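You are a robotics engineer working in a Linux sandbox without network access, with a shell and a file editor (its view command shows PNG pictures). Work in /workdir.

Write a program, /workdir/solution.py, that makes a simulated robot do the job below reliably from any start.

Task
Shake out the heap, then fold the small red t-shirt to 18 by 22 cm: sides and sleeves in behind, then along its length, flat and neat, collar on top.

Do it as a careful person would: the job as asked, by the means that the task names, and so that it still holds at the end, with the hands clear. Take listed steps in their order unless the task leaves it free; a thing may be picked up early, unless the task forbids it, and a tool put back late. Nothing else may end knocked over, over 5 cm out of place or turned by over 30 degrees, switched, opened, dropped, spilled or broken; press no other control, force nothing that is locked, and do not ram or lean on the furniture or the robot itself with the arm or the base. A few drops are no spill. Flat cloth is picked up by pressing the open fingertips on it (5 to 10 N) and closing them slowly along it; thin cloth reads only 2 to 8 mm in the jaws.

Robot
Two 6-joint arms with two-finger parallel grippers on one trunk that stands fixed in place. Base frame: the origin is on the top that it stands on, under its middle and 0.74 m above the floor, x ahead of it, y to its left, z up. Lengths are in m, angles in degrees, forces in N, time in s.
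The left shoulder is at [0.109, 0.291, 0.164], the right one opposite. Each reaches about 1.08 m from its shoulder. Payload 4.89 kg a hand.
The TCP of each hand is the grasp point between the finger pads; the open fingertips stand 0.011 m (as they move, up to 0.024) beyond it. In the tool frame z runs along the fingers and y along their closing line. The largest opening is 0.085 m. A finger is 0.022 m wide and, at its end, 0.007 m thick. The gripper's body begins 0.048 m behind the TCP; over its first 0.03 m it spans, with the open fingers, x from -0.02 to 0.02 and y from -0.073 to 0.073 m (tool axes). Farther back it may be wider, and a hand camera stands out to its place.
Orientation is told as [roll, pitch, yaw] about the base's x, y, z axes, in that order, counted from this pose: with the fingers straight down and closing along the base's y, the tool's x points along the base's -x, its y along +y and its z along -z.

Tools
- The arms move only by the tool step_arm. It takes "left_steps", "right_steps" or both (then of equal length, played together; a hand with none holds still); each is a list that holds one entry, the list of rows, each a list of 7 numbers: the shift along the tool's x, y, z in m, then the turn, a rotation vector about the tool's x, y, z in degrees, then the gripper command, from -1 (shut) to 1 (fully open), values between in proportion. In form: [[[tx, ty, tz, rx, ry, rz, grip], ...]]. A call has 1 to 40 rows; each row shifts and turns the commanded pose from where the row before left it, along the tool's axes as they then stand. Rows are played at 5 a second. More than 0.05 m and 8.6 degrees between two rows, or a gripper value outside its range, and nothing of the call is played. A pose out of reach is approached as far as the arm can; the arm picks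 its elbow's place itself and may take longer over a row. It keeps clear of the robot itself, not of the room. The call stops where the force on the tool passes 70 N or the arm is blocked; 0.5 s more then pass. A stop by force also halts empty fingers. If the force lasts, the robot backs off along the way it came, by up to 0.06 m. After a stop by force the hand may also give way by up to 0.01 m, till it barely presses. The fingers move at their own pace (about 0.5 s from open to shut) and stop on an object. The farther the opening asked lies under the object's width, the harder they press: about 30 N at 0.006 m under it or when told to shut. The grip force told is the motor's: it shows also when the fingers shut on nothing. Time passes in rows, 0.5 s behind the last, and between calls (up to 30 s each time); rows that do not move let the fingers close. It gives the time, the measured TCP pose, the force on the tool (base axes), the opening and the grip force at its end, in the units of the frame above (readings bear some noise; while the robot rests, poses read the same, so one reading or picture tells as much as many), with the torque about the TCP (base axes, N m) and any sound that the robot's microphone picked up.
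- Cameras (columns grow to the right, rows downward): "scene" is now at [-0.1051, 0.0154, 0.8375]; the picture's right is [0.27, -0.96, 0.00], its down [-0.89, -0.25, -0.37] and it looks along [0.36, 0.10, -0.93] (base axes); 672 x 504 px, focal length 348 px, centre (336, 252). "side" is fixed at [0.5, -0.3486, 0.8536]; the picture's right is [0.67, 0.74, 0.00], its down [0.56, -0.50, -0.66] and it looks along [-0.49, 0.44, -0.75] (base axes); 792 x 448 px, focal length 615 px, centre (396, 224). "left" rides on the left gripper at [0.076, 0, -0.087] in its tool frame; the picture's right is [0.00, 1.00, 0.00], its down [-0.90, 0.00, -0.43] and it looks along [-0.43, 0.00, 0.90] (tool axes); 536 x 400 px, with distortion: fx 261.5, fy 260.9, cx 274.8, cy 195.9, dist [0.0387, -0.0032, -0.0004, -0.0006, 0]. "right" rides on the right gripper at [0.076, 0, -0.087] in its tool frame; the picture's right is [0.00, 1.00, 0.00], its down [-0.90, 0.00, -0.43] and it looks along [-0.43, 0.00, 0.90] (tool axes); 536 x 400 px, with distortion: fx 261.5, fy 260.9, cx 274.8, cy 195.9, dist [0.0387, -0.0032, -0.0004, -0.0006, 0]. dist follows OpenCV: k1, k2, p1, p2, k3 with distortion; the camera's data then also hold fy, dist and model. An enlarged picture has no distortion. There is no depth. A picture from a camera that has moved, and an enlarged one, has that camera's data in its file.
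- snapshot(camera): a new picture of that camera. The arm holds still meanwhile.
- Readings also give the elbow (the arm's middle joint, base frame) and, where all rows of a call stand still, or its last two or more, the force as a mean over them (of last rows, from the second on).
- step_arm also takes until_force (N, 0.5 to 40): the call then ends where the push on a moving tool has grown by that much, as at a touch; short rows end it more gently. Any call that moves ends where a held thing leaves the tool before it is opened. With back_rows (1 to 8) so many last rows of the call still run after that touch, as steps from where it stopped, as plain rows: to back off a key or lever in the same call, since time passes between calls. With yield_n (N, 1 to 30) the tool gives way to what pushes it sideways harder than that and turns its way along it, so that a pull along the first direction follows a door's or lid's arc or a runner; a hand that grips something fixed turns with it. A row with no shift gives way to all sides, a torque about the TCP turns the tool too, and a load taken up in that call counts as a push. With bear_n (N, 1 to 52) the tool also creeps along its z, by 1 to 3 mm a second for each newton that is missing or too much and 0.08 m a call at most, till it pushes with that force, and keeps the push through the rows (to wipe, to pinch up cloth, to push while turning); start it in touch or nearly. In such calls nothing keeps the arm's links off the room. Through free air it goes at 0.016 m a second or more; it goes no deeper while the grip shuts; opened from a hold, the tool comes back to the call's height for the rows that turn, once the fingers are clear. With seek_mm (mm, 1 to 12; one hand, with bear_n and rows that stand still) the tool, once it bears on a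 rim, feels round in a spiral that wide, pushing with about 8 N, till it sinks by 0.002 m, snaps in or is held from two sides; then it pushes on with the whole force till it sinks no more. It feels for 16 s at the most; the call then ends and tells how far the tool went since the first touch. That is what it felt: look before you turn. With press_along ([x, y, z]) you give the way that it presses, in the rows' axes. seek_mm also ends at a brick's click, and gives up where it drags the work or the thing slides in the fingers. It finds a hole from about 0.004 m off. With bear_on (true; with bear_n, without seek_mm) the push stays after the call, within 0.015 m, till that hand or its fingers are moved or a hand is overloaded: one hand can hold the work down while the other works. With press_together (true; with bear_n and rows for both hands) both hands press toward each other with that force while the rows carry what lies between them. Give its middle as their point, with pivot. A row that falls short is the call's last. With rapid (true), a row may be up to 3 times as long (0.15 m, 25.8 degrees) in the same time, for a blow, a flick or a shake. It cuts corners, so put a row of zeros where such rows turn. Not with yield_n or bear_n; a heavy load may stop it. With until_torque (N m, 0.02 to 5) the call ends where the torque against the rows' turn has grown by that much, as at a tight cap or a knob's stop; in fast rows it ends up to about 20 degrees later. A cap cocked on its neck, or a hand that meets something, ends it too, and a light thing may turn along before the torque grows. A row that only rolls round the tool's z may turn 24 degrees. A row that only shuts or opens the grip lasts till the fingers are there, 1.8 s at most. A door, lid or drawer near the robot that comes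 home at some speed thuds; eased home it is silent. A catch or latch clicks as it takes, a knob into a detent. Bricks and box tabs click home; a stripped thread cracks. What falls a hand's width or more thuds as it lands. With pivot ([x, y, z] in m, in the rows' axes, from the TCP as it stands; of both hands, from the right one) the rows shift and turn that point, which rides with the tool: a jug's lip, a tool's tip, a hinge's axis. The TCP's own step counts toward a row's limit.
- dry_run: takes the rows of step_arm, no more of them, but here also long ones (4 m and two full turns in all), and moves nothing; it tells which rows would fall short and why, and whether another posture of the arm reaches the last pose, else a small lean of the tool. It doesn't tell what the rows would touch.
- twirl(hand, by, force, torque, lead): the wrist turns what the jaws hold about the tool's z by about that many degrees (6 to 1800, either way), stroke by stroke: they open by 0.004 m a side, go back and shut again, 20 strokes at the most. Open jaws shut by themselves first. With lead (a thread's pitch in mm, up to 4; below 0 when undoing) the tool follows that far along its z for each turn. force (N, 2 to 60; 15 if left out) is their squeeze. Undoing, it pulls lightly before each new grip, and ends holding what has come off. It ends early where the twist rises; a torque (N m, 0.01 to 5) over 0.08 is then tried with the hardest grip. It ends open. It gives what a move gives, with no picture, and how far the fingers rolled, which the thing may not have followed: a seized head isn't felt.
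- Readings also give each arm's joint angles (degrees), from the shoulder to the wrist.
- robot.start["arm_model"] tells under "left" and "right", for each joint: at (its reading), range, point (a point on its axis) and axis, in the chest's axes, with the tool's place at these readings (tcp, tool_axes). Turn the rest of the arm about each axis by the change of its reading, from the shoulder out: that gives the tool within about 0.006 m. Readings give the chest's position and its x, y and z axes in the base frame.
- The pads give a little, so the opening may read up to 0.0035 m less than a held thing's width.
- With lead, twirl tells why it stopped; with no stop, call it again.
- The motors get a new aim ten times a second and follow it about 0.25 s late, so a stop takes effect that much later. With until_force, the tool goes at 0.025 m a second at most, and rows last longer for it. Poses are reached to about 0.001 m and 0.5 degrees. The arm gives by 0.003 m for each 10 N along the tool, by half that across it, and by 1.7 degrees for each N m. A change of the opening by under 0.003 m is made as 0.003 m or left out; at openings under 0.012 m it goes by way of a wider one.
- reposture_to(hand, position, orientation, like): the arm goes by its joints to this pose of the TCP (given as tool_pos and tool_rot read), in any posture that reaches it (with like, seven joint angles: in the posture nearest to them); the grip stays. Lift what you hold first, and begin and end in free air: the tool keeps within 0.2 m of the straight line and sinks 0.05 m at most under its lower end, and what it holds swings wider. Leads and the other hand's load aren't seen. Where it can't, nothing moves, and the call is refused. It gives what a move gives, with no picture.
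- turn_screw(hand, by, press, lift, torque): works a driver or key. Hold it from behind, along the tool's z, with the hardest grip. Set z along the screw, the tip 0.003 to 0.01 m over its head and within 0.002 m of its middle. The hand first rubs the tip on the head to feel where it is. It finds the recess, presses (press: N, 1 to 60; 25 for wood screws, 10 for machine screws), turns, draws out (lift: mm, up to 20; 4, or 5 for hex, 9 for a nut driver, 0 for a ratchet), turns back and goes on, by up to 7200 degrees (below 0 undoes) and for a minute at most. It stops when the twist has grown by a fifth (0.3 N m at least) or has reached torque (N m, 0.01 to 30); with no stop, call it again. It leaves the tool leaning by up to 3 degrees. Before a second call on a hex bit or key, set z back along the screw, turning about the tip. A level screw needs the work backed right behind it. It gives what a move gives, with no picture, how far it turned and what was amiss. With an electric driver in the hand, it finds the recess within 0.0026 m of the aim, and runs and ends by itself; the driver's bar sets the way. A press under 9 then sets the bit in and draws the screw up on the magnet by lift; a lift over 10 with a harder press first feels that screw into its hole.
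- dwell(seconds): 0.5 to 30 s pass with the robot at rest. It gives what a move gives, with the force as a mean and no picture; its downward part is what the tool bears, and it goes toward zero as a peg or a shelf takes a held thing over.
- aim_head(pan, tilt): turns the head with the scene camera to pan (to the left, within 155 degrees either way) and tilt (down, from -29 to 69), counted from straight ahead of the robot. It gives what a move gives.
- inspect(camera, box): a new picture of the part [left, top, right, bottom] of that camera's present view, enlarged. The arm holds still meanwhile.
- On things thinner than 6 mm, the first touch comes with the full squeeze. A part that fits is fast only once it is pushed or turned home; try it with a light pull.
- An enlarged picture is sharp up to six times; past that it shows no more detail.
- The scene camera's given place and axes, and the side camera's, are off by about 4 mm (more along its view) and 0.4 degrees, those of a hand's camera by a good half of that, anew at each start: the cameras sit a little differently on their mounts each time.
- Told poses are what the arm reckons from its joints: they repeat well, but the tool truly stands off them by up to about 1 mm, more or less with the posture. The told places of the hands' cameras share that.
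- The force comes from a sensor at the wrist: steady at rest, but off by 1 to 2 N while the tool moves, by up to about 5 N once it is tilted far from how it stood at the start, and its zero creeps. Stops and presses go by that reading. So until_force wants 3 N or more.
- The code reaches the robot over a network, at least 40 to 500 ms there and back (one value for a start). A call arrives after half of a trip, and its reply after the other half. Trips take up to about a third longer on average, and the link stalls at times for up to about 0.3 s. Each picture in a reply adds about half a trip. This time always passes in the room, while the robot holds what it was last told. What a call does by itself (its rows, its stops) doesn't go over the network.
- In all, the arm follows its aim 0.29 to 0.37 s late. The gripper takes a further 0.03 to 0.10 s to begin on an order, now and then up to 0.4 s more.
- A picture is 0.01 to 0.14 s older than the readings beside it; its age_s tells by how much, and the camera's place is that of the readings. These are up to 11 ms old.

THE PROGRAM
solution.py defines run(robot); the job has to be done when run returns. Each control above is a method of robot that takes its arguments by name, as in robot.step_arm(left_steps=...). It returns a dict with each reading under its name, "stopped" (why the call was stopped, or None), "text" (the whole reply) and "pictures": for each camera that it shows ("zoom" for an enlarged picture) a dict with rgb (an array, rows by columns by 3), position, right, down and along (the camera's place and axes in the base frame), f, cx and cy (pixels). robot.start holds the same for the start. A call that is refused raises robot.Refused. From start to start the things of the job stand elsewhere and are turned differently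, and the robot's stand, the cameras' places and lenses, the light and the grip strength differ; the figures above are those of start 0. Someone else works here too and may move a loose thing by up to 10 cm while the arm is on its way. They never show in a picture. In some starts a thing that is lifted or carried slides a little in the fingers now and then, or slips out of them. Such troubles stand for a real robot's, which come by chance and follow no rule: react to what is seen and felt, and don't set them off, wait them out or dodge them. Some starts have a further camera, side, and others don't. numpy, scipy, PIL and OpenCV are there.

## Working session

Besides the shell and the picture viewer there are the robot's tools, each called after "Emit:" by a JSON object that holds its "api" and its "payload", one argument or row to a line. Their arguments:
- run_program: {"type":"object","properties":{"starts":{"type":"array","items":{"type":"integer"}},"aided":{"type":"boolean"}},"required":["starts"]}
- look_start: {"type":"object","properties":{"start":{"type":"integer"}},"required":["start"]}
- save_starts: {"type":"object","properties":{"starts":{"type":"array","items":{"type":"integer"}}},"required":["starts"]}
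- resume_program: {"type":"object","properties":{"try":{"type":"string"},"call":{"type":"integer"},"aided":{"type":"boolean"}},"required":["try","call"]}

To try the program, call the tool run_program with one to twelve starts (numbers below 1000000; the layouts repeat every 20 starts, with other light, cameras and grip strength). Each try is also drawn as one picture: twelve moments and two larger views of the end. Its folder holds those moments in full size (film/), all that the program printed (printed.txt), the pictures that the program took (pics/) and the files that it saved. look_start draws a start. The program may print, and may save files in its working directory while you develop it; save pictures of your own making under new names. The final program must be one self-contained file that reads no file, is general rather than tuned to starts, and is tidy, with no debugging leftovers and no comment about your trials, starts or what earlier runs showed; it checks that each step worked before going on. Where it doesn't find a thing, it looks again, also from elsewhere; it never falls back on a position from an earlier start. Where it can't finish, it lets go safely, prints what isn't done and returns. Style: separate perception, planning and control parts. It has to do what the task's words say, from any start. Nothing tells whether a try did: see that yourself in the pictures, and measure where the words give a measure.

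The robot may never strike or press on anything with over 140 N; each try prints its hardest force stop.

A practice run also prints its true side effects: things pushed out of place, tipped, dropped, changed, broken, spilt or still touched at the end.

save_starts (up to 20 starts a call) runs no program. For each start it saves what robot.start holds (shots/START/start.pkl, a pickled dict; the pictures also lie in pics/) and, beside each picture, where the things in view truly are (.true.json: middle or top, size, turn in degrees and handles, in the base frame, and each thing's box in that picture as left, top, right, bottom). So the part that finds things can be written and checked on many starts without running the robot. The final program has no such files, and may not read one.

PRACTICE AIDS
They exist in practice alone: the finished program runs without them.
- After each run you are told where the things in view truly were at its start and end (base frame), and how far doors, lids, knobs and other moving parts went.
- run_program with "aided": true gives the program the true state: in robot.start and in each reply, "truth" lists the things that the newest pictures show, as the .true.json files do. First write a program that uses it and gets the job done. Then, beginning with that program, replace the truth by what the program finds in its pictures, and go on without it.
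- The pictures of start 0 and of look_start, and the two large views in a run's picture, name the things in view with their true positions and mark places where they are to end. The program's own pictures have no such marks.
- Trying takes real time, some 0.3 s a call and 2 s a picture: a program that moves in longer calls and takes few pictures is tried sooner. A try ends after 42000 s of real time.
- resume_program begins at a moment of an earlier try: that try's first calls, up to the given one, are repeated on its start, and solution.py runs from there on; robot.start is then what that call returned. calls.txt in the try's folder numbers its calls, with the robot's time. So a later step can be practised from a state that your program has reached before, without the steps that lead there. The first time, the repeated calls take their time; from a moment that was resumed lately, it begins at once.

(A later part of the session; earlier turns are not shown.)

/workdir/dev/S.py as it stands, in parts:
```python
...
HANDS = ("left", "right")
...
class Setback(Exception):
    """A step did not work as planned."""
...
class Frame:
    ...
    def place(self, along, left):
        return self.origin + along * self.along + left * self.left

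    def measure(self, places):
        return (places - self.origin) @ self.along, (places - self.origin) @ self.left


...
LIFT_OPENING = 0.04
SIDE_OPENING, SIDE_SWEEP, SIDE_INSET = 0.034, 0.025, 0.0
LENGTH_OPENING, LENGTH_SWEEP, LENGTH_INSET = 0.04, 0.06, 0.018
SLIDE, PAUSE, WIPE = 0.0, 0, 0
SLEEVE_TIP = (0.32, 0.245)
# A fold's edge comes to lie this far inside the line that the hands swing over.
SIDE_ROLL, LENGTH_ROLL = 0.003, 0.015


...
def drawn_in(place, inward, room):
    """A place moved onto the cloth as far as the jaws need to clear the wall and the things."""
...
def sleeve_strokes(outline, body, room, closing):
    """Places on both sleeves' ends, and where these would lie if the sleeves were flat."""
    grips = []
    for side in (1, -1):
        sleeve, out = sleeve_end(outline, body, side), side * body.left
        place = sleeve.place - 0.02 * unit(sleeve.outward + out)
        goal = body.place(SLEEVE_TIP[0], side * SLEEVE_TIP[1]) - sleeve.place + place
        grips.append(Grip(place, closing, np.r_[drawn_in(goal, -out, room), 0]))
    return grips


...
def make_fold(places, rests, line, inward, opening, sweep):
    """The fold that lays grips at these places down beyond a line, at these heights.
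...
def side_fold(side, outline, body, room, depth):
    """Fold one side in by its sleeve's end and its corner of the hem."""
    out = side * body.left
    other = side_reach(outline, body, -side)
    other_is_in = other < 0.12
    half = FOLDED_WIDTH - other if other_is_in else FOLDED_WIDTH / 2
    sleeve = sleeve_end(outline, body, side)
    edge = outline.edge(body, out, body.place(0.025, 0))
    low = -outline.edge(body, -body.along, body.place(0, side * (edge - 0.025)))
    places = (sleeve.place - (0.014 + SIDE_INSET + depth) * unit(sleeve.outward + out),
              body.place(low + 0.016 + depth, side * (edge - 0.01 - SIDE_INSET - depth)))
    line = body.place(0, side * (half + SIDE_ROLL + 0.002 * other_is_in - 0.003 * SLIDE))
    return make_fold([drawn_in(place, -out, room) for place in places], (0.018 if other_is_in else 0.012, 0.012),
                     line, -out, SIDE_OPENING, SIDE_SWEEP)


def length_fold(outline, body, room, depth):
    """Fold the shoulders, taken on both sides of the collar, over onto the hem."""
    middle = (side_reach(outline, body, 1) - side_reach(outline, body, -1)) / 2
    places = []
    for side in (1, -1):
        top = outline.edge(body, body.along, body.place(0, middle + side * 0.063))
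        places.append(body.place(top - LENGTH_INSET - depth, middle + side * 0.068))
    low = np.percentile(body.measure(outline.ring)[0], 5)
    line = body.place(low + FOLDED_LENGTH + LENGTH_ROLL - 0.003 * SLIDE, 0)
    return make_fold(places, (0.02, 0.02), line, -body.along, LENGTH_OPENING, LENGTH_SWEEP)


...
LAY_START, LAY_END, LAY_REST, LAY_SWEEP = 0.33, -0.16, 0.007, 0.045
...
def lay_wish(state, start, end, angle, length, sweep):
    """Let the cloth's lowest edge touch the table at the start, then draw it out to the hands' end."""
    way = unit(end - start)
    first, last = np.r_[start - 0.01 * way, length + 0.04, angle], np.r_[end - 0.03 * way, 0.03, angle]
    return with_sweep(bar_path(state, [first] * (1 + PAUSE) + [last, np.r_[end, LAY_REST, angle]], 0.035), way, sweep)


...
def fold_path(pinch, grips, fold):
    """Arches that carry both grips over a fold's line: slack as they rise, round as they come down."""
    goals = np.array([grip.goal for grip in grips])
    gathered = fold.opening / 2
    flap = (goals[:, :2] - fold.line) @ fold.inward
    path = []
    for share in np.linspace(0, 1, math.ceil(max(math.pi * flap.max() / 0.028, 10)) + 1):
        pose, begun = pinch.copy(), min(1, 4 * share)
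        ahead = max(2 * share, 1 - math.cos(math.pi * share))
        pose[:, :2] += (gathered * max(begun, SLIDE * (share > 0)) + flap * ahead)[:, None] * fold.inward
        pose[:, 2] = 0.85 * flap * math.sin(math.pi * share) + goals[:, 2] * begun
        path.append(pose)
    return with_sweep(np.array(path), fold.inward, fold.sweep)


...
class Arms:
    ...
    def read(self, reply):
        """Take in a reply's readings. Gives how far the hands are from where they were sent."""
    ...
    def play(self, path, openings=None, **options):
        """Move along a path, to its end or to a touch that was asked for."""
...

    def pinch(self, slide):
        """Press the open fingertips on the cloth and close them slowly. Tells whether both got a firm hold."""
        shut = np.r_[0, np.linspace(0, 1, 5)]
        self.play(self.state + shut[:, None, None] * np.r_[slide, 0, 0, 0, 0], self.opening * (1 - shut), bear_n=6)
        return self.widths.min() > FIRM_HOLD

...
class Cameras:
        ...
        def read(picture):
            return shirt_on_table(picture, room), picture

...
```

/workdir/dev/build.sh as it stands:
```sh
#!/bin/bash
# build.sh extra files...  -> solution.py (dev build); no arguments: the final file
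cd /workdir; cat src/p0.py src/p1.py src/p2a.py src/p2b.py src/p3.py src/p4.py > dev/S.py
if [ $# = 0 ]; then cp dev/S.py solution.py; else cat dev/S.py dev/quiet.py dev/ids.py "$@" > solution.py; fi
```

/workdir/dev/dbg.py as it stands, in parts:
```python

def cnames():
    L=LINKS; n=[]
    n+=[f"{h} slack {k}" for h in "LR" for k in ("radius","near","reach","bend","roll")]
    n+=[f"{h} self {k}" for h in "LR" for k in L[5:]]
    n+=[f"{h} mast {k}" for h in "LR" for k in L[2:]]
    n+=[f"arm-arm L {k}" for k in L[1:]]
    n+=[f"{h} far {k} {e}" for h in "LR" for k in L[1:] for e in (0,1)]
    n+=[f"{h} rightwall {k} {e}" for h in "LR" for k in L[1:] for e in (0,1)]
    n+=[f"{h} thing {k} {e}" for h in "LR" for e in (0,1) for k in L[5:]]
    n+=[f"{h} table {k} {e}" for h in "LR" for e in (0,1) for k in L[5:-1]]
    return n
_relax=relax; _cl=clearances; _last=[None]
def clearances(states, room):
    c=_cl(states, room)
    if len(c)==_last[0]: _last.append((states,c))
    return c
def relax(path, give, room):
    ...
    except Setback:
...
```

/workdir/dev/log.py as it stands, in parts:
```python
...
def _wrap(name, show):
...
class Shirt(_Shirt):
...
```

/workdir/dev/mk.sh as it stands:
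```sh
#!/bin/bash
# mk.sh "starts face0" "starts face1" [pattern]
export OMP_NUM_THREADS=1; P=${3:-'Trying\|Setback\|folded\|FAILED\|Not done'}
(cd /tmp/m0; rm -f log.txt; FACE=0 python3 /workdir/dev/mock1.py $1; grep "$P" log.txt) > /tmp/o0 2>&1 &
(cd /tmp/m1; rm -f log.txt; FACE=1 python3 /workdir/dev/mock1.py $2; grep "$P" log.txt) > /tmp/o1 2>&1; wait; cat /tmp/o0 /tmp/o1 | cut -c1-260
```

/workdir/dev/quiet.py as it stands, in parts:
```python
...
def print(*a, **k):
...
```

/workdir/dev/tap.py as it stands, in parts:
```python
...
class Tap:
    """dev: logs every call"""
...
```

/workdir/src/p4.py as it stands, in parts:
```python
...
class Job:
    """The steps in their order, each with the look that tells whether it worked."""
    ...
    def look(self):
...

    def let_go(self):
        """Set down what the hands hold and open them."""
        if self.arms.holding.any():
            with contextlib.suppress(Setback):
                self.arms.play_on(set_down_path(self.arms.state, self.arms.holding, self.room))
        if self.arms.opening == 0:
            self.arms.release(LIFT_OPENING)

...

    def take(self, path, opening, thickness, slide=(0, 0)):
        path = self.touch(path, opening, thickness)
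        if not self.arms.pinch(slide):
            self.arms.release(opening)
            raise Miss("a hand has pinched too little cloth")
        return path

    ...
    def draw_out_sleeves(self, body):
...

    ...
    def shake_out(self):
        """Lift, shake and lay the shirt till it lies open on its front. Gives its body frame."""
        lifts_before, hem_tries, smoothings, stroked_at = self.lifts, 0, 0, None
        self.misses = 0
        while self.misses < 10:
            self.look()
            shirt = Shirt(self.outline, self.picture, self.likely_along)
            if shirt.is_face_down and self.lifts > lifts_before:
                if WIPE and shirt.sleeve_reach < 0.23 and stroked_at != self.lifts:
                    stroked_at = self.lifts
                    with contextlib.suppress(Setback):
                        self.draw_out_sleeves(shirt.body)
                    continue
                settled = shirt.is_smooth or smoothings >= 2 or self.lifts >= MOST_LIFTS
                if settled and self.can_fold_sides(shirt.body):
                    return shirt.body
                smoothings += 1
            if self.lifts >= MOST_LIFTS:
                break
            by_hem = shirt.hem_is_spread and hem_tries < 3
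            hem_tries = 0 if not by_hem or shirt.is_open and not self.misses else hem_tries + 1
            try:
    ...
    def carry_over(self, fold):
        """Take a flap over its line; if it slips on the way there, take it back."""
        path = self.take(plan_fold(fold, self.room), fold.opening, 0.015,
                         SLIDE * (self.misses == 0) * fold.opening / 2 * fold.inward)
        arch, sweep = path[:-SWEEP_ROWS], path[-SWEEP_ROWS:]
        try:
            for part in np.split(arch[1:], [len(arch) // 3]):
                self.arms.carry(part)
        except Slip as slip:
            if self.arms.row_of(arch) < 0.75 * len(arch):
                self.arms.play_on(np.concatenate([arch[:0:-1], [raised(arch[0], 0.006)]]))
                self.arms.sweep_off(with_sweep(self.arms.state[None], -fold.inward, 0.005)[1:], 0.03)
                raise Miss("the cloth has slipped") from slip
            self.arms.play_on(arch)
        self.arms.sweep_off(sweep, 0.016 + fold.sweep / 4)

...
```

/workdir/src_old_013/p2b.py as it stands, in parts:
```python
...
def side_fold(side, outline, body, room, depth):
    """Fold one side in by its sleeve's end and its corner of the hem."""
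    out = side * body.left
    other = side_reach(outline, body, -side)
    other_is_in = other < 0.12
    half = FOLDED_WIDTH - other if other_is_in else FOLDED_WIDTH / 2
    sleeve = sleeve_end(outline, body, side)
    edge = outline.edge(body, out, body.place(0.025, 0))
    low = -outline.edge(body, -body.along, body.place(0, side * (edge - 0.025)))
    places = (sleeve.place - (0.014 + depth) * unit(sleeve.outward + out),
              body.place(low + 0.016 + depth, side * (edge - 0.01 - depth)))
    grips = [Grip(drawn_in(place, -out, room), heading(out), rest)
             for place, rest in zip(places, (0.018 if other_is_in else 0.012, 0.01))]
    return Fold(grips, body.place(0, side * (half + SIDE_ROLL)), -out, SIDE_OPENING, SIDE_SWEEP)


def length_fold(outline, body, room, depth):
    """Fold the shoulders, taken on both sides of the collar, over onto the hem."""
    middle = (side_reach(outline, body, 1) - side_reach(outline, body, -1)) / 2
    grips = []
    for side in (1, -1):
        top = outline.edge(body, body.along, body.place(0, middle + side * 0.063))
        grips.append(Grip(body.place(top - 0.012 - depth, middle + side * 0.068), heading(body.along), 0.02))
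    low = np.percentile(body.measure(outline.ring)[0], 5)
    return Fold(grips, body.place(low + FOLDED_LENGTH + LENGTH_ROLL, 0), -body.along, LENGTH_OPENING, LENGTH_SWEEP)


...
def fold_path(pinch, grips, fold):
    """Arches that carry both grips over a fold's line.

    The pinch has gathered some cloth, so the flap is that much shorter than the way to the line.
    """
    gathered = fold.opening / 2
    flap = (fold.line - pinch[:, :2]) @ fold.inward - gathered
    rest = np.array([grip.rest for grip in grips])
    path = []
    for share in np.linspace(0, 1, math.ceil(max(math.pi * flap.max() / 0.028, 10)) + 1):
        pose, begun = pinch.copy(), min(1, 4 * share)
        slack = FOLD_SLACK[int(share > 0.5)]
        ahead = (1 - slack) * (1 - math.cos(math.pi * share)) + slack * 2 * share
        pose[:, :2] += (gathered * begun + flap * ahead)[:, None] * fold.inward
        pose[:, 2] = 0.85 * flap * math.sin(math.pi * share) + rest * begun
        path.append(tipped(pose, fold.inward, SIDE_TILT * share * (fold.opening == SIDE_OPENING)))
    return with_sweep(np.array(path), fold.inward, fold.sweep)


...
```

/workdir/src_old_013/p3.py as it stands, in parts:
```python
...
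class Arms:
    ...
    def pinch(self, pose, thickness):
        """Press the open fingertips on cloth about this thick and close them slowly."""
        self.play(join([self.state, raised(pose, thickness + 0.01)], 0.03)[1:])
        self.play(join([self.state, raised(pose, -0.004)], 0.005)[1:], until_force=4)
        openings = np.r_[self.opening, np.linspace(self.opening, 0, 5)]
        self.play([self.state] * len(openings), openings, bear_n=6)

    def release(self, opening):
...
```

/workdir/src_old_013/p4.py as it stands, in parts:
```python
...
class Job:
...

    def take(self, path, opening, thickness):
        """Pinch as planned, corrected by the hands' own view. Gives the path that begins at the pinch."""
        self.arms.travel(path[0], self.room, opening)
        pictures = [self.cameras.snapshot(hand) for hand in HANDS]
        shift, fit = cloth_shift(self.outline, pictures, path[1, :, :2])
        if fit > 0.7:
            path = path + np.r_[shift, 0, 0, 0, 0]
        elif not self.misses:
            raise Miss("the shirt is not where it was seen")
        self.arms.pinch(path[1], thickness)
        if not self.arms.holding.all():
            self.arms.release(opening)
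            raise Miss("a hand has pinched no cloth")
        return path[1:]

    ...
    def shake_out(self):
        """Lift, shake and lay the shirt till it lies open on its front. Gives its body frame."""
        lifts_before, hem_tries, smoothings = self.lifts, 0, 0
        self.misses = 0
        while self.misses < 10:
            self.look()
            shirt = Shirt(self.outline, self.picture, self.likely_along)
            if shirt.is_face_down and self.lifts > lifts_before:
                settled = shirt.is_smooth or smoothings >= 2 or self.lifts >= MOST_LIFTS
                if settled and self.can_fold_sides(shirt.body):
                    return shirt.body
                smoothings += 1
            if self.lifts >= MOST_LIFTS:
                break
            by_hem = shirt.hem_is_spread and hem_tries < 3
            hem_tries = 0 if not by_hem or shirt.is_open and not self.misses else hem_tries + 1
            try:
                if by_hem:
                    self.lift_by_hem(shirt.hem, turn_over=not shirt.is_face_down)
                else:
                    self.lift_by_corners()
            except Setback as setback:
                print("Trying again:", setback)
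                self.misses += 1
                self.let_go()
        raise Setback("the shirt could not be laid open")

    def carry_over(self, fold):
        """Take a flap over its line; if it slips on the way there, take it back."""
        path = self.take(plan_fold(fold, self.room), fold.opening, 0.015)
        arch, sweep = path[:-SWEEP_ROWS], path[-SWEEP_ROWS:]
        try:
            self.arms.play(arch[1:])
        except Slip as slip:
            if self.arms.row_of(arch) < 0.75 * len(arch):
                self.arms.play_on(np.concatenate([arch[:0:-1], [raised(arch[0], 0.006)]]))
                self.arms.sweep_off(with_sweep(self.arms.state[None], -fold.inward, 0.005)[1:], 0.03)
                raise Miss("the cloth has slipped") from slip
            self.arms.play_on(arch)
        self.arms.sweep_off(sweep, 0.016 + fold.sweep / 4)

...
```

View /workdir/dev/v.jpg

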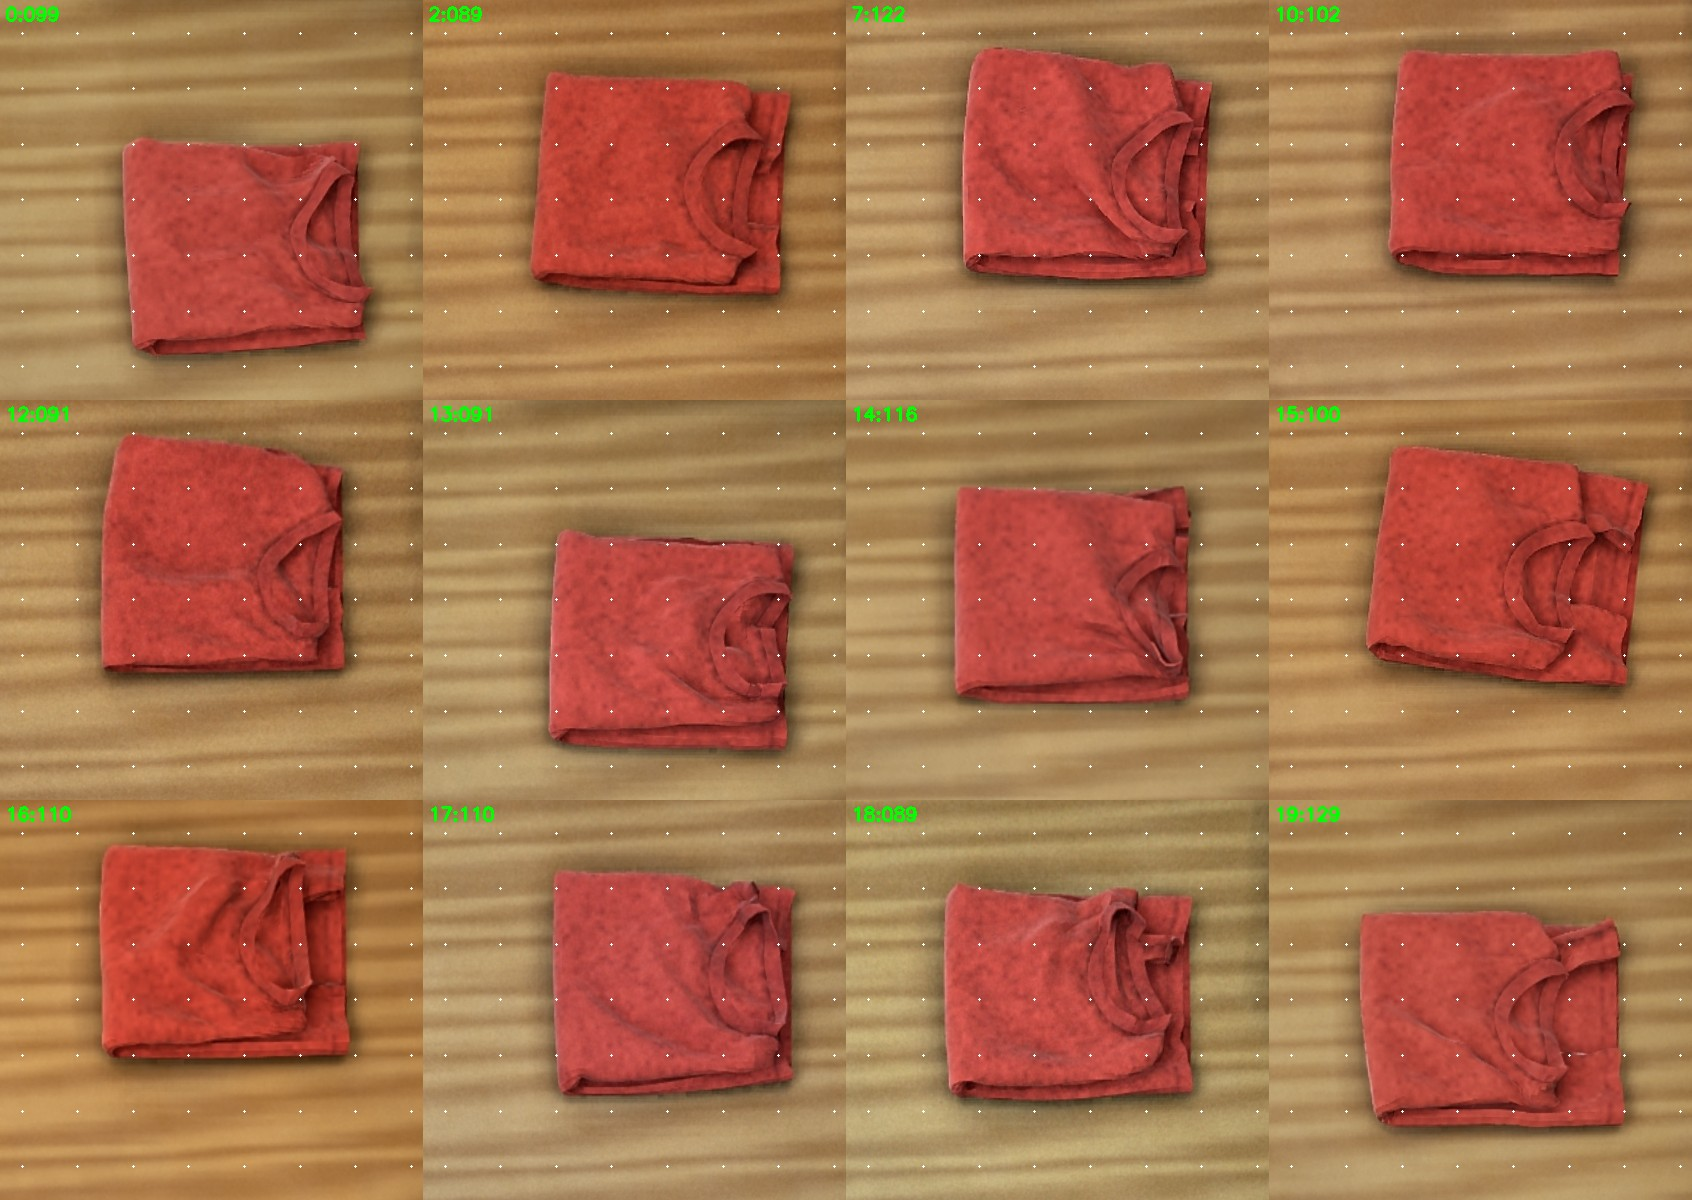

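```bash
cd /workdir; python3 dev/stage.py 014 0,7,10,14,16,19 "shirt" -2,-1 4 0.0014 "(0.05,0.62,-0.24,0.33)"; cp dev/v.jpg dev/v1.jpg; python3 dev/stage.py 014 0,2,7,10,12,13,14,15,16,17,18,19 "look_for" 1 4 0.0013 "(0.15,0.52,-0.24,0.31)"; cp dev/v.jpg dev/v2.jpg;  python3 dev/stage.py 014 2,12,13,15,17,18 "shirt" -1 3 0.0014 "(0.05,0.62,-0.24,0.33)"; grep -A1 "TRUTH" runs/014_start0/log.txt | grep -c .; for s in 0 2 7 10 12 13 14 15 16 17 18 19; do echo $s $(grep TRUTH runs/014_start$s/log.txt | sed "s/.*top_z': \([0-9.]*\).*/\1/" | uniq | tr '\n' ' '); done
```

```text
34
0 0.111 0.539 0.029 0.544 0.032 0.021 0.033 0.038 0.041
2 0.111 0.538 0.026 0.541 0.024 0.026 0.034
7 0.111 0.546 0.028 0.541 0.026 0.017 0.029 0.037 0.036 0.04
10 0.111 0.544 0.036 0.544 0.028 0.02 0.038 0.037
12 0.111 0.548 0.026 0.545 0.027 0.039 0.053
13 0.111 0.538 0.027 0.543 0.029 0.034 0.039 0.036
14 0.111 0.545 0.037 0.539 0.031 0.548 0.035 0.02 0.027 0.037 0.044
15 0.111 0.549 0.031 0.544 0.023 0.03 0.027 0.041
16 0.111 0.545 0.035 0.541 0.038 0.024 0.04 0.039 0.047
17 0.111 0.542 0.029 0.54 0.024 0.543 0.028 0.029 0.03 0.049
18 0.111 0.539 0.03 0.54 0.031 0.032 0.042 0.043
19 0.111 0.534 0.037 0.541 0.025 0.543 0.026 0.02 0.022 0.03 0.031 0.04
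```

View /workdir/dev/v1.jpg

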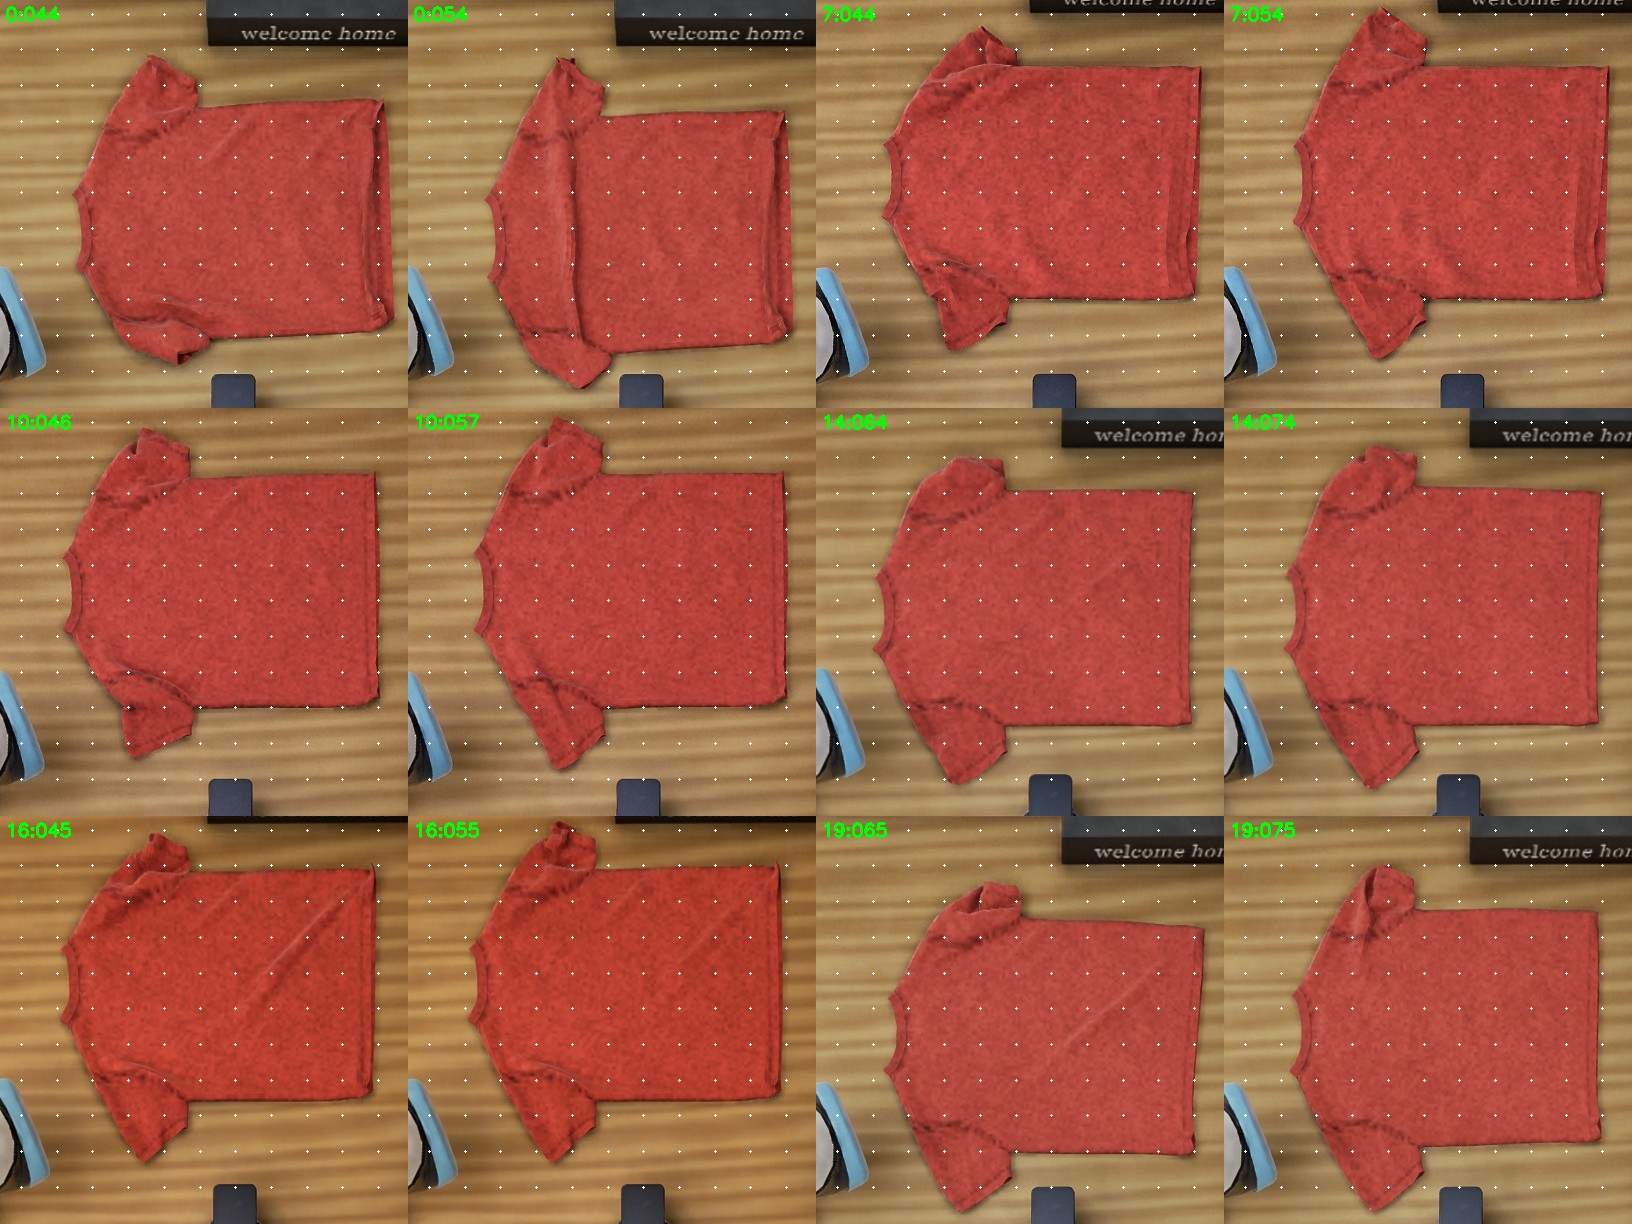

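View /workdir/dev/v2.jpg

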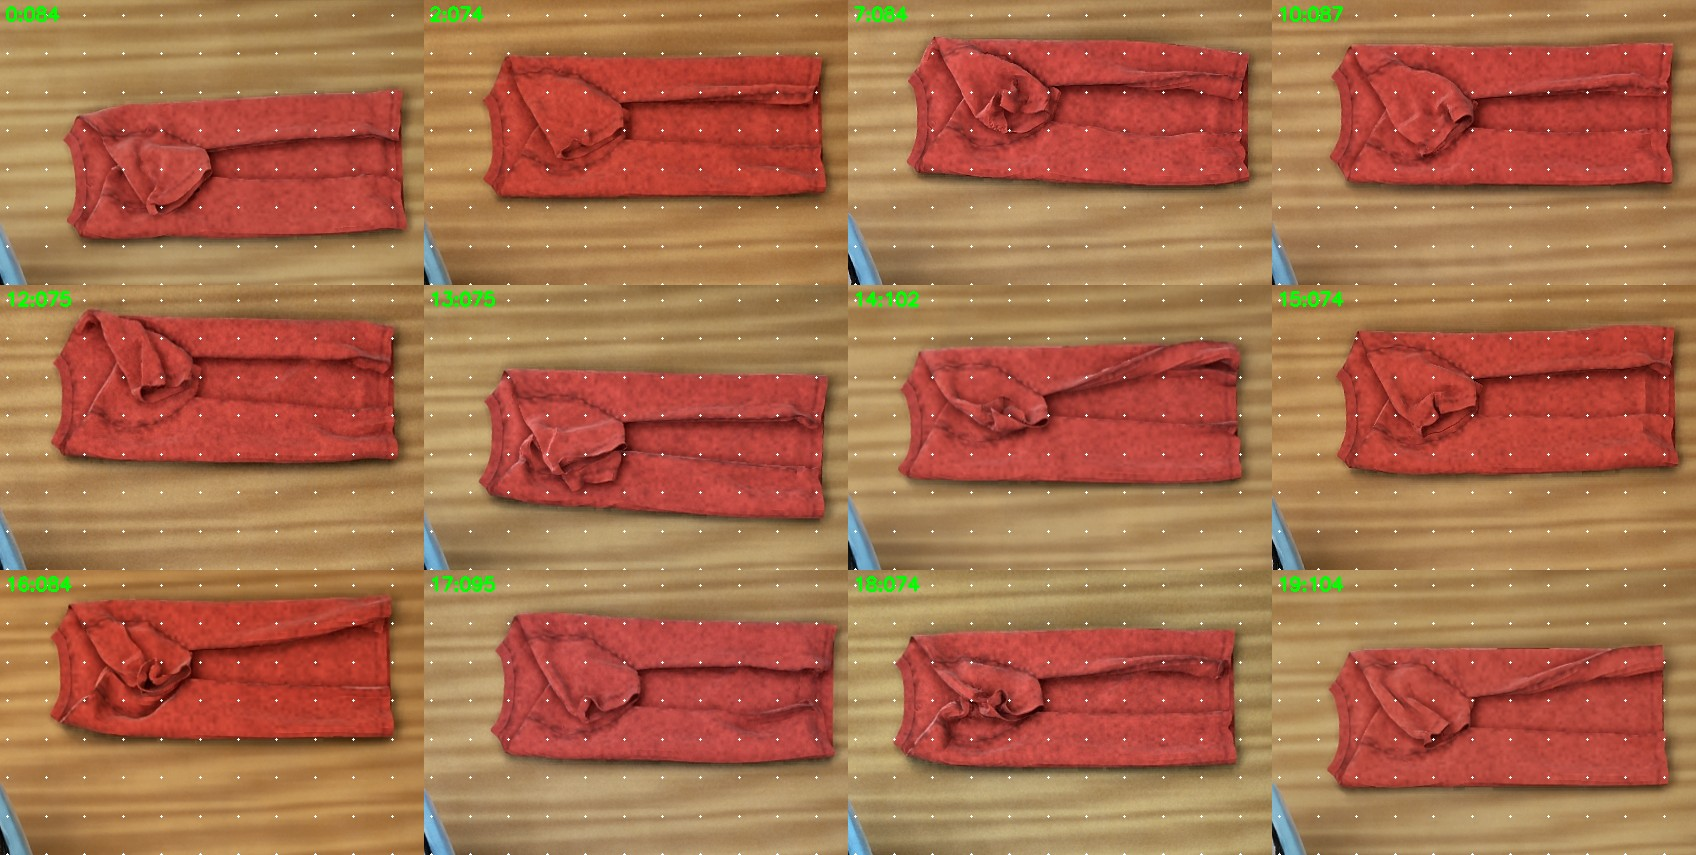

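```bash
cd /workdir; python3 - <<'E'
def sub(f,a,b):
    s=open(f).read(); assert s.count(a)==1,(f,a,s.count(a)); open(f,'w').write(s.replace(a,b))
p1,p2,p3,p4=('src/%s.py'%n for n in('p1','p2b','p3','p4'))
sub(p2,'''SIDE_OPENING, SIDE_SWEEP, SIDE_INSET = 0.034, 0.025, 0.0
LENGTH_OPENING, LENGTH_SWEEP, LENGTH_INSET = 0.04, 0.06, 0.018
SLIDE, PAUSE, WIPE = 0.0, 0, 0
SLEEVE_TIP = (0.32, 0.245)
''','''SIDE_OPENING, SIDE_SWEEP = 0.034, 0.028
LENGTH_OPENING, LENGTH_SWEEP = 0.04, 0.06
''')
sub(p2,"SIDE_ROLL, LENGTH_ROLL = 0.003, 0.015\n","SIDE_ROLL, LENGTH_ROLL = 0.0035, 0.018\n# Where the tip of a flat sleeve lies: up from the hem, and out from the middle.\nSLEEVE_ALONG, SLEEVE_OUT = 0.32, 0.242\n")
sub(p2,'''    """Places on both sleeves' ends, and where these would lie if the sleeves were flat."""''','''    """Places on both sleeves' ends, each with a goal toward where it lies when the sleeve is flat."""''')
sub(p2,'''        goal = body.place(SLEEVE_TIP[0], side * SLEEVE_TIP[1]) - sleeve.place + place
''','''        along, left = body.measure(sleeve.place)
        goal = (place + np.clip(SLEEVE_ALONG - along, -0.015, 0.015) * body.along
                + np.clip(SLEEVE_OUT - side * left, 0, 0.03) * out)
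''')
sub(p2,"(0.014 + SIDE_INSET + depth)","(0.014 + depth)")
sub(p2,"(edge - 0.01 - SIDE_INSET - depth)","(edge - 0.01 - depth)")
sub(p2,'''    line = body.place(0, side * (half + SIDE_ROLL + 0.002 * other_is_in - 0.003 * SLIDE))
    return make_fold([drawn_in(place, -out, room) for place in places], (0.018 if other_is_in else 0.012, 0.012),
                     line, -out, SIDE_OPENING, SIDE_SWEEP)
''','''    return make_fold([drawn_in(place, -out, room) for place in places], (0.018 if other_is_in else 0.012, 0.011),
                     body.place(0, side * (half + SIDE_ROLL)), -out, SIDE_OPENING, SIDE_SWEEP)
''')
sub(p2,"top - LENGTH_INSET - depth","top - 0.02 - depth")
sub(p2,"LENGTH_ROLL - 0.003 * SLIDE, 0)","LENGTH_ROLL, 0)")
sub(p2,"[first] * (1 + PAUSE) + [last, np.r_[end, LAY_REST, angle]]","[first, last, np.r_[end, LAY_REST, angle]]")
sub(p2,"gathered * max(begun, SLIDE * (share > 0))","gathered * begun")
sub(p3,'''    def pinch(self, slide):''','''    def pinch(self):''')
sub(p3,'''        shut = np.r_[0, np.linspace(0, 1, 5)]
        self.play(self.state + shut[:, None, None] * np.r_[slide, 0, 0, 0, 0], self.opening * (1 - shut), bear_n=6)
''','''        openings = np.r_[self.opening, np.linspace(self.opening, 0, 5)]
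        self.play([self.state] * len(openings), openings, bear_n=6)
''')
sub(p4,"def take(self, path, opening, thickness, slide=(0, 0)):","def take(self, path, opening, thickness):")
sub(p4,"self.arms.pinch(slide)","self.arms.pinch()")
sub(p4,'''fold.opening, 0.015,
                         SLIDE * (self.misses == 0) * fold.opening / 2 * fold.inward)
''','''fold.opening, 0.015)
''')
sub(p4,"        lifts_before, hem_tries, smoothings, stroked_at = self.lifts, 0, 0, None\n","        lifts_before, hem_tries, smoothings = self.lifts, 0, 0\n")
sub(p4,'''            self.look()
            shirt = Shirt(self.outline, self.picture, self.likely_along)
            if shirt.is_face_down and self.lifts > lifts_before:
                if WIPE and shirt.sleeve_reach < 0.23 and stroked_at != self.lifts:
                    stroked_at = self.lifts
                    with contextlib.suppress(Setback):
                        self.draw_out_sleeves(shirt.body)
                    continue
''','''            shirt, shaken = self.look_at_shirt(), self.lifts > lifts_before
            if shaken and shirt.is_face_down and shirt.sleeve_reach < SLEEVE_OUT - 0.015:
                with contextlib.suppress(Setback):
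                    self.draw_out_sleeves(shirt.body)
                shirt = self.look_at_shirt()
            if shaken and shirt.is_face_down:
''')
sub(p4,'''    def let_go(self):''','''    def look_at_shirt(self):
        self.look()
        return Shirt(self.outline, self.picture, self.likely_along)

    def let_go(self):''')
E
cat > dev/v15.py <<'E'

# dev: forced drops and restarts
EVENT = [None]
def variant(i):
    global MOST_LIFTS
    MOST_LIFTS = 10
    # (pinch number, call after it, share of its rows, hands) or ("restart", folds done)
    EVENT[0] = {0: (1, 3, 0.5, "lr"), 1: (1, 3, 0.5, "l"), 2: (2, 3, 0.5, "r"), 3: (2, 4, 0.15, "lr"), 4: (2, 4, 0.7, "l"),
                5: (1, 1, 0.5, "r"), 7: (3, 1, 0.9, "l"), 8: (5, 1, 0.9, "r"), 13: (5, 2, 0.4, "l"),
                10: ("restart", 3), 12: ("restart", 2), 15: ("restart", 1)}.get(i)
    print("variant", i, EVENT[0])
_get = Tap.__getattr__
COUNT = {"pinch": 0, "after": 0, "folds": 0}
def _getattr(s, name):
    call = _get(s, name)
    if name != "step_arm": return call
    def step(**kw):
        e = EVENT[0]
        if kw.get("bear_n") == 6: COUNT["pinch"] += 1; COUNT["after"] = 0
        else: COUNT["after"] += 1
        if not e or e[:2] != (COUNT["pinch"], COUNT["after"]): return call(**kw)
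        EVENT[0] = None; print("FORCED DROP")
        for h in HANDS:
            rows = kw[h + "_steps"][0]; rows = rows[:max(1, round(e[2] * len(rows)))]
            kw[h + "_steps"] = [rows + [[0] * 6 + [-0.2 if h[0] in e[3] else -1]] * 4 + [[0] * 6 + [-1]] * 2]
        r = call(**kw); r["stopped"] = "what was held has left the tool"; return r
    return step
Tap.__getattr__ = _getattr
_fold = Job.fold
def fold(s, choose, body):
    r = _fold(s, choose, body); COUNT["folds"] += 1
    if EVENT[0] == ("restart", COUNT["folds"]): EVENT[0] = None; raise Setback("FORCED RESTART")
    return r
Job.fold = fold
_wrap("creased_share", lambda r, *a: round(float(r), 4))
E
dev/build.sh dev/tap.py dev/dbg.py dev/log.py dev/v15.py; dev/mk.sh "0 2 4 7 8 13" "1 3 5 10 12 15" 'Trying\|Setback\|folded\|FORCED\|Not done\|variant'; sed -n '/^class Job/,$p' src/p4.py
```

```text
== mock 0 clock 136.2
== mock 2 clock 208.0
== mock 4 clock 210.0
== mock 7 clock 161.6
== mock 8 clock 169.2
== mock 13 clock 293.6
variant 0 (1, 3, 0.5, 'lr')
FORCED DROP
Trying again: what was held has left the tool
The shirt is folded to 17.0 by 24.1 cm
variant 2 (2, 3, 0.5, 'r')
FORCED DROP
Trying again: what was held has left the tool
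The shirt is folded to 17.1 by 24.1 cm
variant 4 (2, 4, 0.7, 'l')
FORCED DROP
Trying again: what was held has left the tool
The shirt is folded to 17.1 by 24.1 cm
variant 7 (3, 1, 0.9, 'l')
FORCED DROP
Trying again: the cloth has slipped
The shirt is folded to 17.1 by 24.1 cm
variant 8 (5, 1, 0.9, 'r')
FORCED DROP
Trying again: the cloth has slipped
The shirt is folded to 17.1 by 24.1 cm
variant 13 (5, 2, 0.4, 'l')
FORCED DROP
Trying again: the cloth has slipped
Setback: the shirt's edge is not where it should be
The shirt is folded to 17.0 by 24.1 cm
== mock 1 clock 174.4
== mock 3 clock 169.4
== mock 5 clock 200.6
== mock 10 clock 321.0
== mock 12 clock 305.0
== mock 15 clock 280.4
variant 1 (1, 3, 0.5, 'l')
FORCED DROP
Trying again: what was held has left the tool
The shirt is folded to 17.0 by 24.1 cm
variant 3 (2, 4, 0.15, 'lr')
FORCED DROP
Trying again: what was held has left the tool
The shirt is folded to 17.2 by 24.1 cm
variant 5 (1, 1, 0.5, 'r')
FORCED DROP
Trying again: what was held has left the tool
The shirt is folded to 17.1 by 24.1 cm
variant 10 ('restart', 3)
Setback: FORCED RESTART
The shirt is folded to 17.0 by 24.1 cm
variant 12 ('restart', 2)
Setback: FORCED RESTART
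Trying again: the hands cannot reach the places to pinch
Trying again: the hands cannot reach the places to pinch
Trying again: the hands cannot reach the places to pinch
The shirt is folded to 17.1 by 24.1 cm
variant 15 ('restart', 1)
Setback: FORCED RESTART
Trying again: the hands cannot reach the places to pinch
Trying again: the hands cannot reach the places to pinch
The shirt is folded to 17.1 by 24.2 cm
class Job:
    """The steps in their order, each with the look that tells whether it worked."""

    def __init__(self, robot):
        self.arms, self.cameras = Arms(robot), Cameras(robot)
        self.room = self.cameras.search(lambda picture: Room(picture, robot_capsules(self.arms.state)))
        self.outline = self.picture = self.last_held = None
        self.likely_along = np.array([1.0, 0.0])
        self.lifts = self.misses = 0
        self.left_to_do = []

    def park(self):
        self.arms.travel(park_pose(self.arms.state, self.room), self.room)

    def look(self):
        self.park()
        self.outline, self.picture = self.cameras.find_shirt(self.room)

    def look_at_shirt(self):
        self.look()
        return Shirt(self.outline, self.picture, self.likely_along)

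    def let_go(self):
        """Set down what the hands hold and open them."""
        if self.arms.holding.any():
            with contextlib.suppress(Setback):
                self.arms.play_on(set_down_path(self.arms.state, self.arms.holding, self.room))
        if self.arms.opening == 0:
            self.arms.release(LIFT_OPENING)

    @property
    def depth(self):
        """How much farther in the cloth is gripped after misses."""
        return 0.004 * (self.misses % 4)

    def touch(self, path, opening, thickness):
        """Touch the cloth as planned, corrected by the hands' own view. Gives the path that begins there."""
        self.arms.travel(path[0], self.room, opening)
        pictures = [self.cameras.snapshot(hand) for hand in HANDS]
        shift, fit = cloth_shift(self.outline, pictures, path[1, :, :2])
        if fit > 0.7:
            path = path + np.r_[shift, 0, 0, 0, 0]
        elif not self.misses:
            raise Miss("the shirt is not where it was seen")
        self.arms.touch(path[1], thickness)
        return path[1:]

    def take(self, path, opening, thickness):
        path = self.touch(path, opening, thickness)
        if not self.arms.pinch():
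            self.arms.release(opening)
            raise Miss("a hand has pinched too little cloth")
        return path

    def shake(self, path, widest):
        """Lift the cloth, draw it taut and shake it. Gives how far it hangs down."""
        self.lifts += 1
        self.arms.carry(path[1:np.argmax(path[:, 0, 2]) + 1])
        self.arms.carry(stretch_path(self.arms.state, widest)[1:], until_force=3)
        self.arms.carry(shake_path(self.arms.state), rapid=True)
        view = [[HANG[0], HANG[1] + side * 0.3, z] for side in (1, -1) for z in (0.0, HANG[2] + 0.02)]
        return hanging_length(self.cameras.enlarged(view), self.arms.state)

    def lay(self, wishes):
        path = first_possible(lambda wish: lay_path(wish, self.room), wishes)
        self.arms.play(path[1:-SWEEP_ROWS])
        self.last_held = self.arms.state[:, :2]
        self.arms.sweep_off(path[-SWEEP_ROWS:], 0.03)
        self.likely_along = np.array([1.0, 0.0] if abs(bar_angle(path[-1])) < 1 else [0.0, 1.0])
        self.misses = 0

    def lift_by_corners(self):
        pairs = corner_grips(self.outline, self.last_held, self.depth)[self.misses // 4:]
        path = first_possible(lambda grips: plan_pinch(grips, lambda pinch, _: lift_path(pinch), self.room), pairs)
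        length = self.shake(self.take(path, LIFT_OPENING, 0.015), 0.54)
        wishes = crosswise_lays(self.arms.state, length, self.room)
        if hand_span(self.arms.state) < 0.36 and length > 0.33:
            angles = (math.pi / 2, -math.pi / 2)
            wishes = lengthwise_lays(self.arms.state, angles, min(length, 0.45), self.room) + wishes
        self.lay(wishes)

    def lift_by_hem(self, hem, turn_over):
        path = plan_pinch(hem_grips(self.outline, hem, self.depth),
                          lambda pinch, _: hem_carry(pinch, hem, turn_over, self.room), self.room)
        path = self.take(path, LIFT_OPENING, 0.005)
        length = self.shake(path, HEM_SPAN + 0.04)
        angles = [hem_lay_angle(path[0], hem, turn_over)]
        self.lay(lengthwise_lays(self.arms.state, angles, SHIRT_LENGTH, self.room)
                 + crosswise_lays(self.arms.state, length, self.room))

    def draw_out_sleeves(self, body):
        path = first_possible(
            lambda way: plan_pinch(sleeve_strokes(self.outline, body, self.room, heading(way)), stroke_path, self.room),
            (body.left, body.along))
        self.arms.stroke(self.touch(path, 0.0, 0.015))

    def can_fold_sides(self, body):
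        try:
            for side in (1, -1):
                plan_fold(side_fold(side, self.outline, body, self.room, 0), self.room)
        except Setback:
            return False
        return True

    def shake_out(self):
        """Lift, shake and lay the shirt till it lies open on its front. Gives its body frame."""
        lifts_before, hem_tries, smoothings = self.lifts, 0, 0
        self.misses = 0
        while self.misses < 10:
            shirt, shaken = self.look_at_shirt(), self.lifts > lifts_before
            if shaken and shirt.is_face_down and shirt.sleeve_reach < SLEEVE_OUT - 0.015:
                with contextlib.suppress(Setback):
                    self.draw_out_sleeves(shirt.body)
                shirt = self.look_at_shirt()
            if shaken and shirt.is_face_down:
                settled = shirt.is_smooth or smoothings >= 2 or self.lifts >= MOST_LIFTS
                if settled and self.can_fold_sides(shirt.body):
                    return shirt.body
                smoothings += 1
            if self.lifts >= MOST_LIFTS:
                break
            by_hem = shirt.hem_is_spread and hem_tries < 3
            hem_tries = 0 if not by_hem or shirt.is_open and not self.misses else hem_tries + 1
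            try:
                if by_hem:
                    self.lift_by_hem(shirt.hem, turn_over=not shirt.is_face_down)
                else:
                    self.lift_by_corners()
            except Setback as setback:
                print("Trying again:", setback)
                self.misses += 1
                self.let_go()
        raise Setback("the shirt could not be laid open")

    def carry_over(self, fold):
        """Take a flap over its line; if it slips on the way there, take it back."""
        path = self.take(plan_fold(fold, self.room), fold.opening, 0.015)
        arch, sweep = path[:-SWEEP_ROWS], path[-SWEEP_ROWS:]
        try:
            for part in np.split(arch[1:], [len(arch) // 3]):
                self.arms.carry(part)
        except Slip as slip:
            if self.arms.row_of(arch) < 0.75 * len(arch):
                self.arms.play_on(np.concatenate([arch[:0:-1], [raised(arch[0], 0.006)]]))
                self.arms.sweep_off(with_sweep(self.arms.state[None], -fold.inward, 0.005)[1:], 0.03)
                raise Miss("the cloth has slipped") from slip
            self.arms.play_on(arch)
        self.arms.sweep_off(sweep, 0.016 + fold.sweep / 4)

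    def look_for(self, ring, body, tolerance):
        """Look for a shirt with this outline, wherever it now lies. Gives its body frame."""
        self.look()
        shape = np.column_stack(body.measure(np.vstack([ring, ring[:1]])))
        body, misfit = self.outline.match(shape, body.along)
        if misfit > tolerance:
            raise Setback("the shirt has not the shape that it should have")
        return body

    def fold(self, choose, body):
        """Make one fold and check it. Gives the body frame as it then lies."""
        for self.misses in range(4):
            fold, ring = choose(self.outline, body, self.room, self.depth), self.outline.ring
            try:
                self.carry_over(fold)
                return self.look_for(ring[(ring - fold.line) @ fold.inward > 0], body, 0.012)
            except Miss as miss:
                print("Trying again:", miss)
                body = self.look_for(ring, body, 0.018)
        raise Setback("the cloth could not be taken over the fold")

    def check_packet(self, body):
        width, length, filled = packet_size(self.outline, body)
        width -= SEEN_SIDE
        size = f"{100 * width:.1f} by {100 * length:.1f} cm"
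        if max(abs(width - FOLDED_WIDTH), abs(length - FOLDED_LENGTH)) > SIZE_TOLERANCE or filled < 0.85:
            raise Setback(f"the packet measures {size} and fills {filled:.0%} of that")
        if creased_share(self.picture, self.outline, body) > 0.03:
            raise Setback("the packet's top is not smooth")
        print("The shirt is folded to", size)

    def attempt(self):
        self.left_to_do = ["shake out", "fold one side in", "fold the other side in", "fold along the length"]
        body = self.shake_out()
        for choose in (functools.partial(side_fold, 1), functools.partial(side_fold, -1), length_fold):
            del self.left_to_do[0]
            body = self.fold(choose, body)
        self.check_packet(body)


def run(robot):
    try:
        job = Job(robot)
    except Setback as setback:
        print("Nothing is done:", setback)
        return
    for _ in range(4):
        try:
            return job.attempt()
        except Setback as setback:
            print("Setback:", setback)
            with contextlib.suppress(Setback):
                job.let_go()
                job.park()
        if job.lifts >= MOST_LIFTS:
            break
    print("Not done:", ", ".join(job.left_to_do))
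```

```bash
cd /workdir; sed -i 's/fold.inward > 0\], body, 0.012)/fold.inward > 0], body, 0.014)/' src/p4.py; dev/build.sh dev/tap.py dev/dbg.py dev/log.py dev/v15.py; dev/mk.sh "7" "1"
```

```text
== mock 7 clock 161.6
Trying again: the cloth has slipped
The shirt is folded to 17.1 by 24.1 cm
== mock 1 clock 174.4
Trying again: what was held has left the tool
The shirt is folded to 17.0 by 24.1 cm
```

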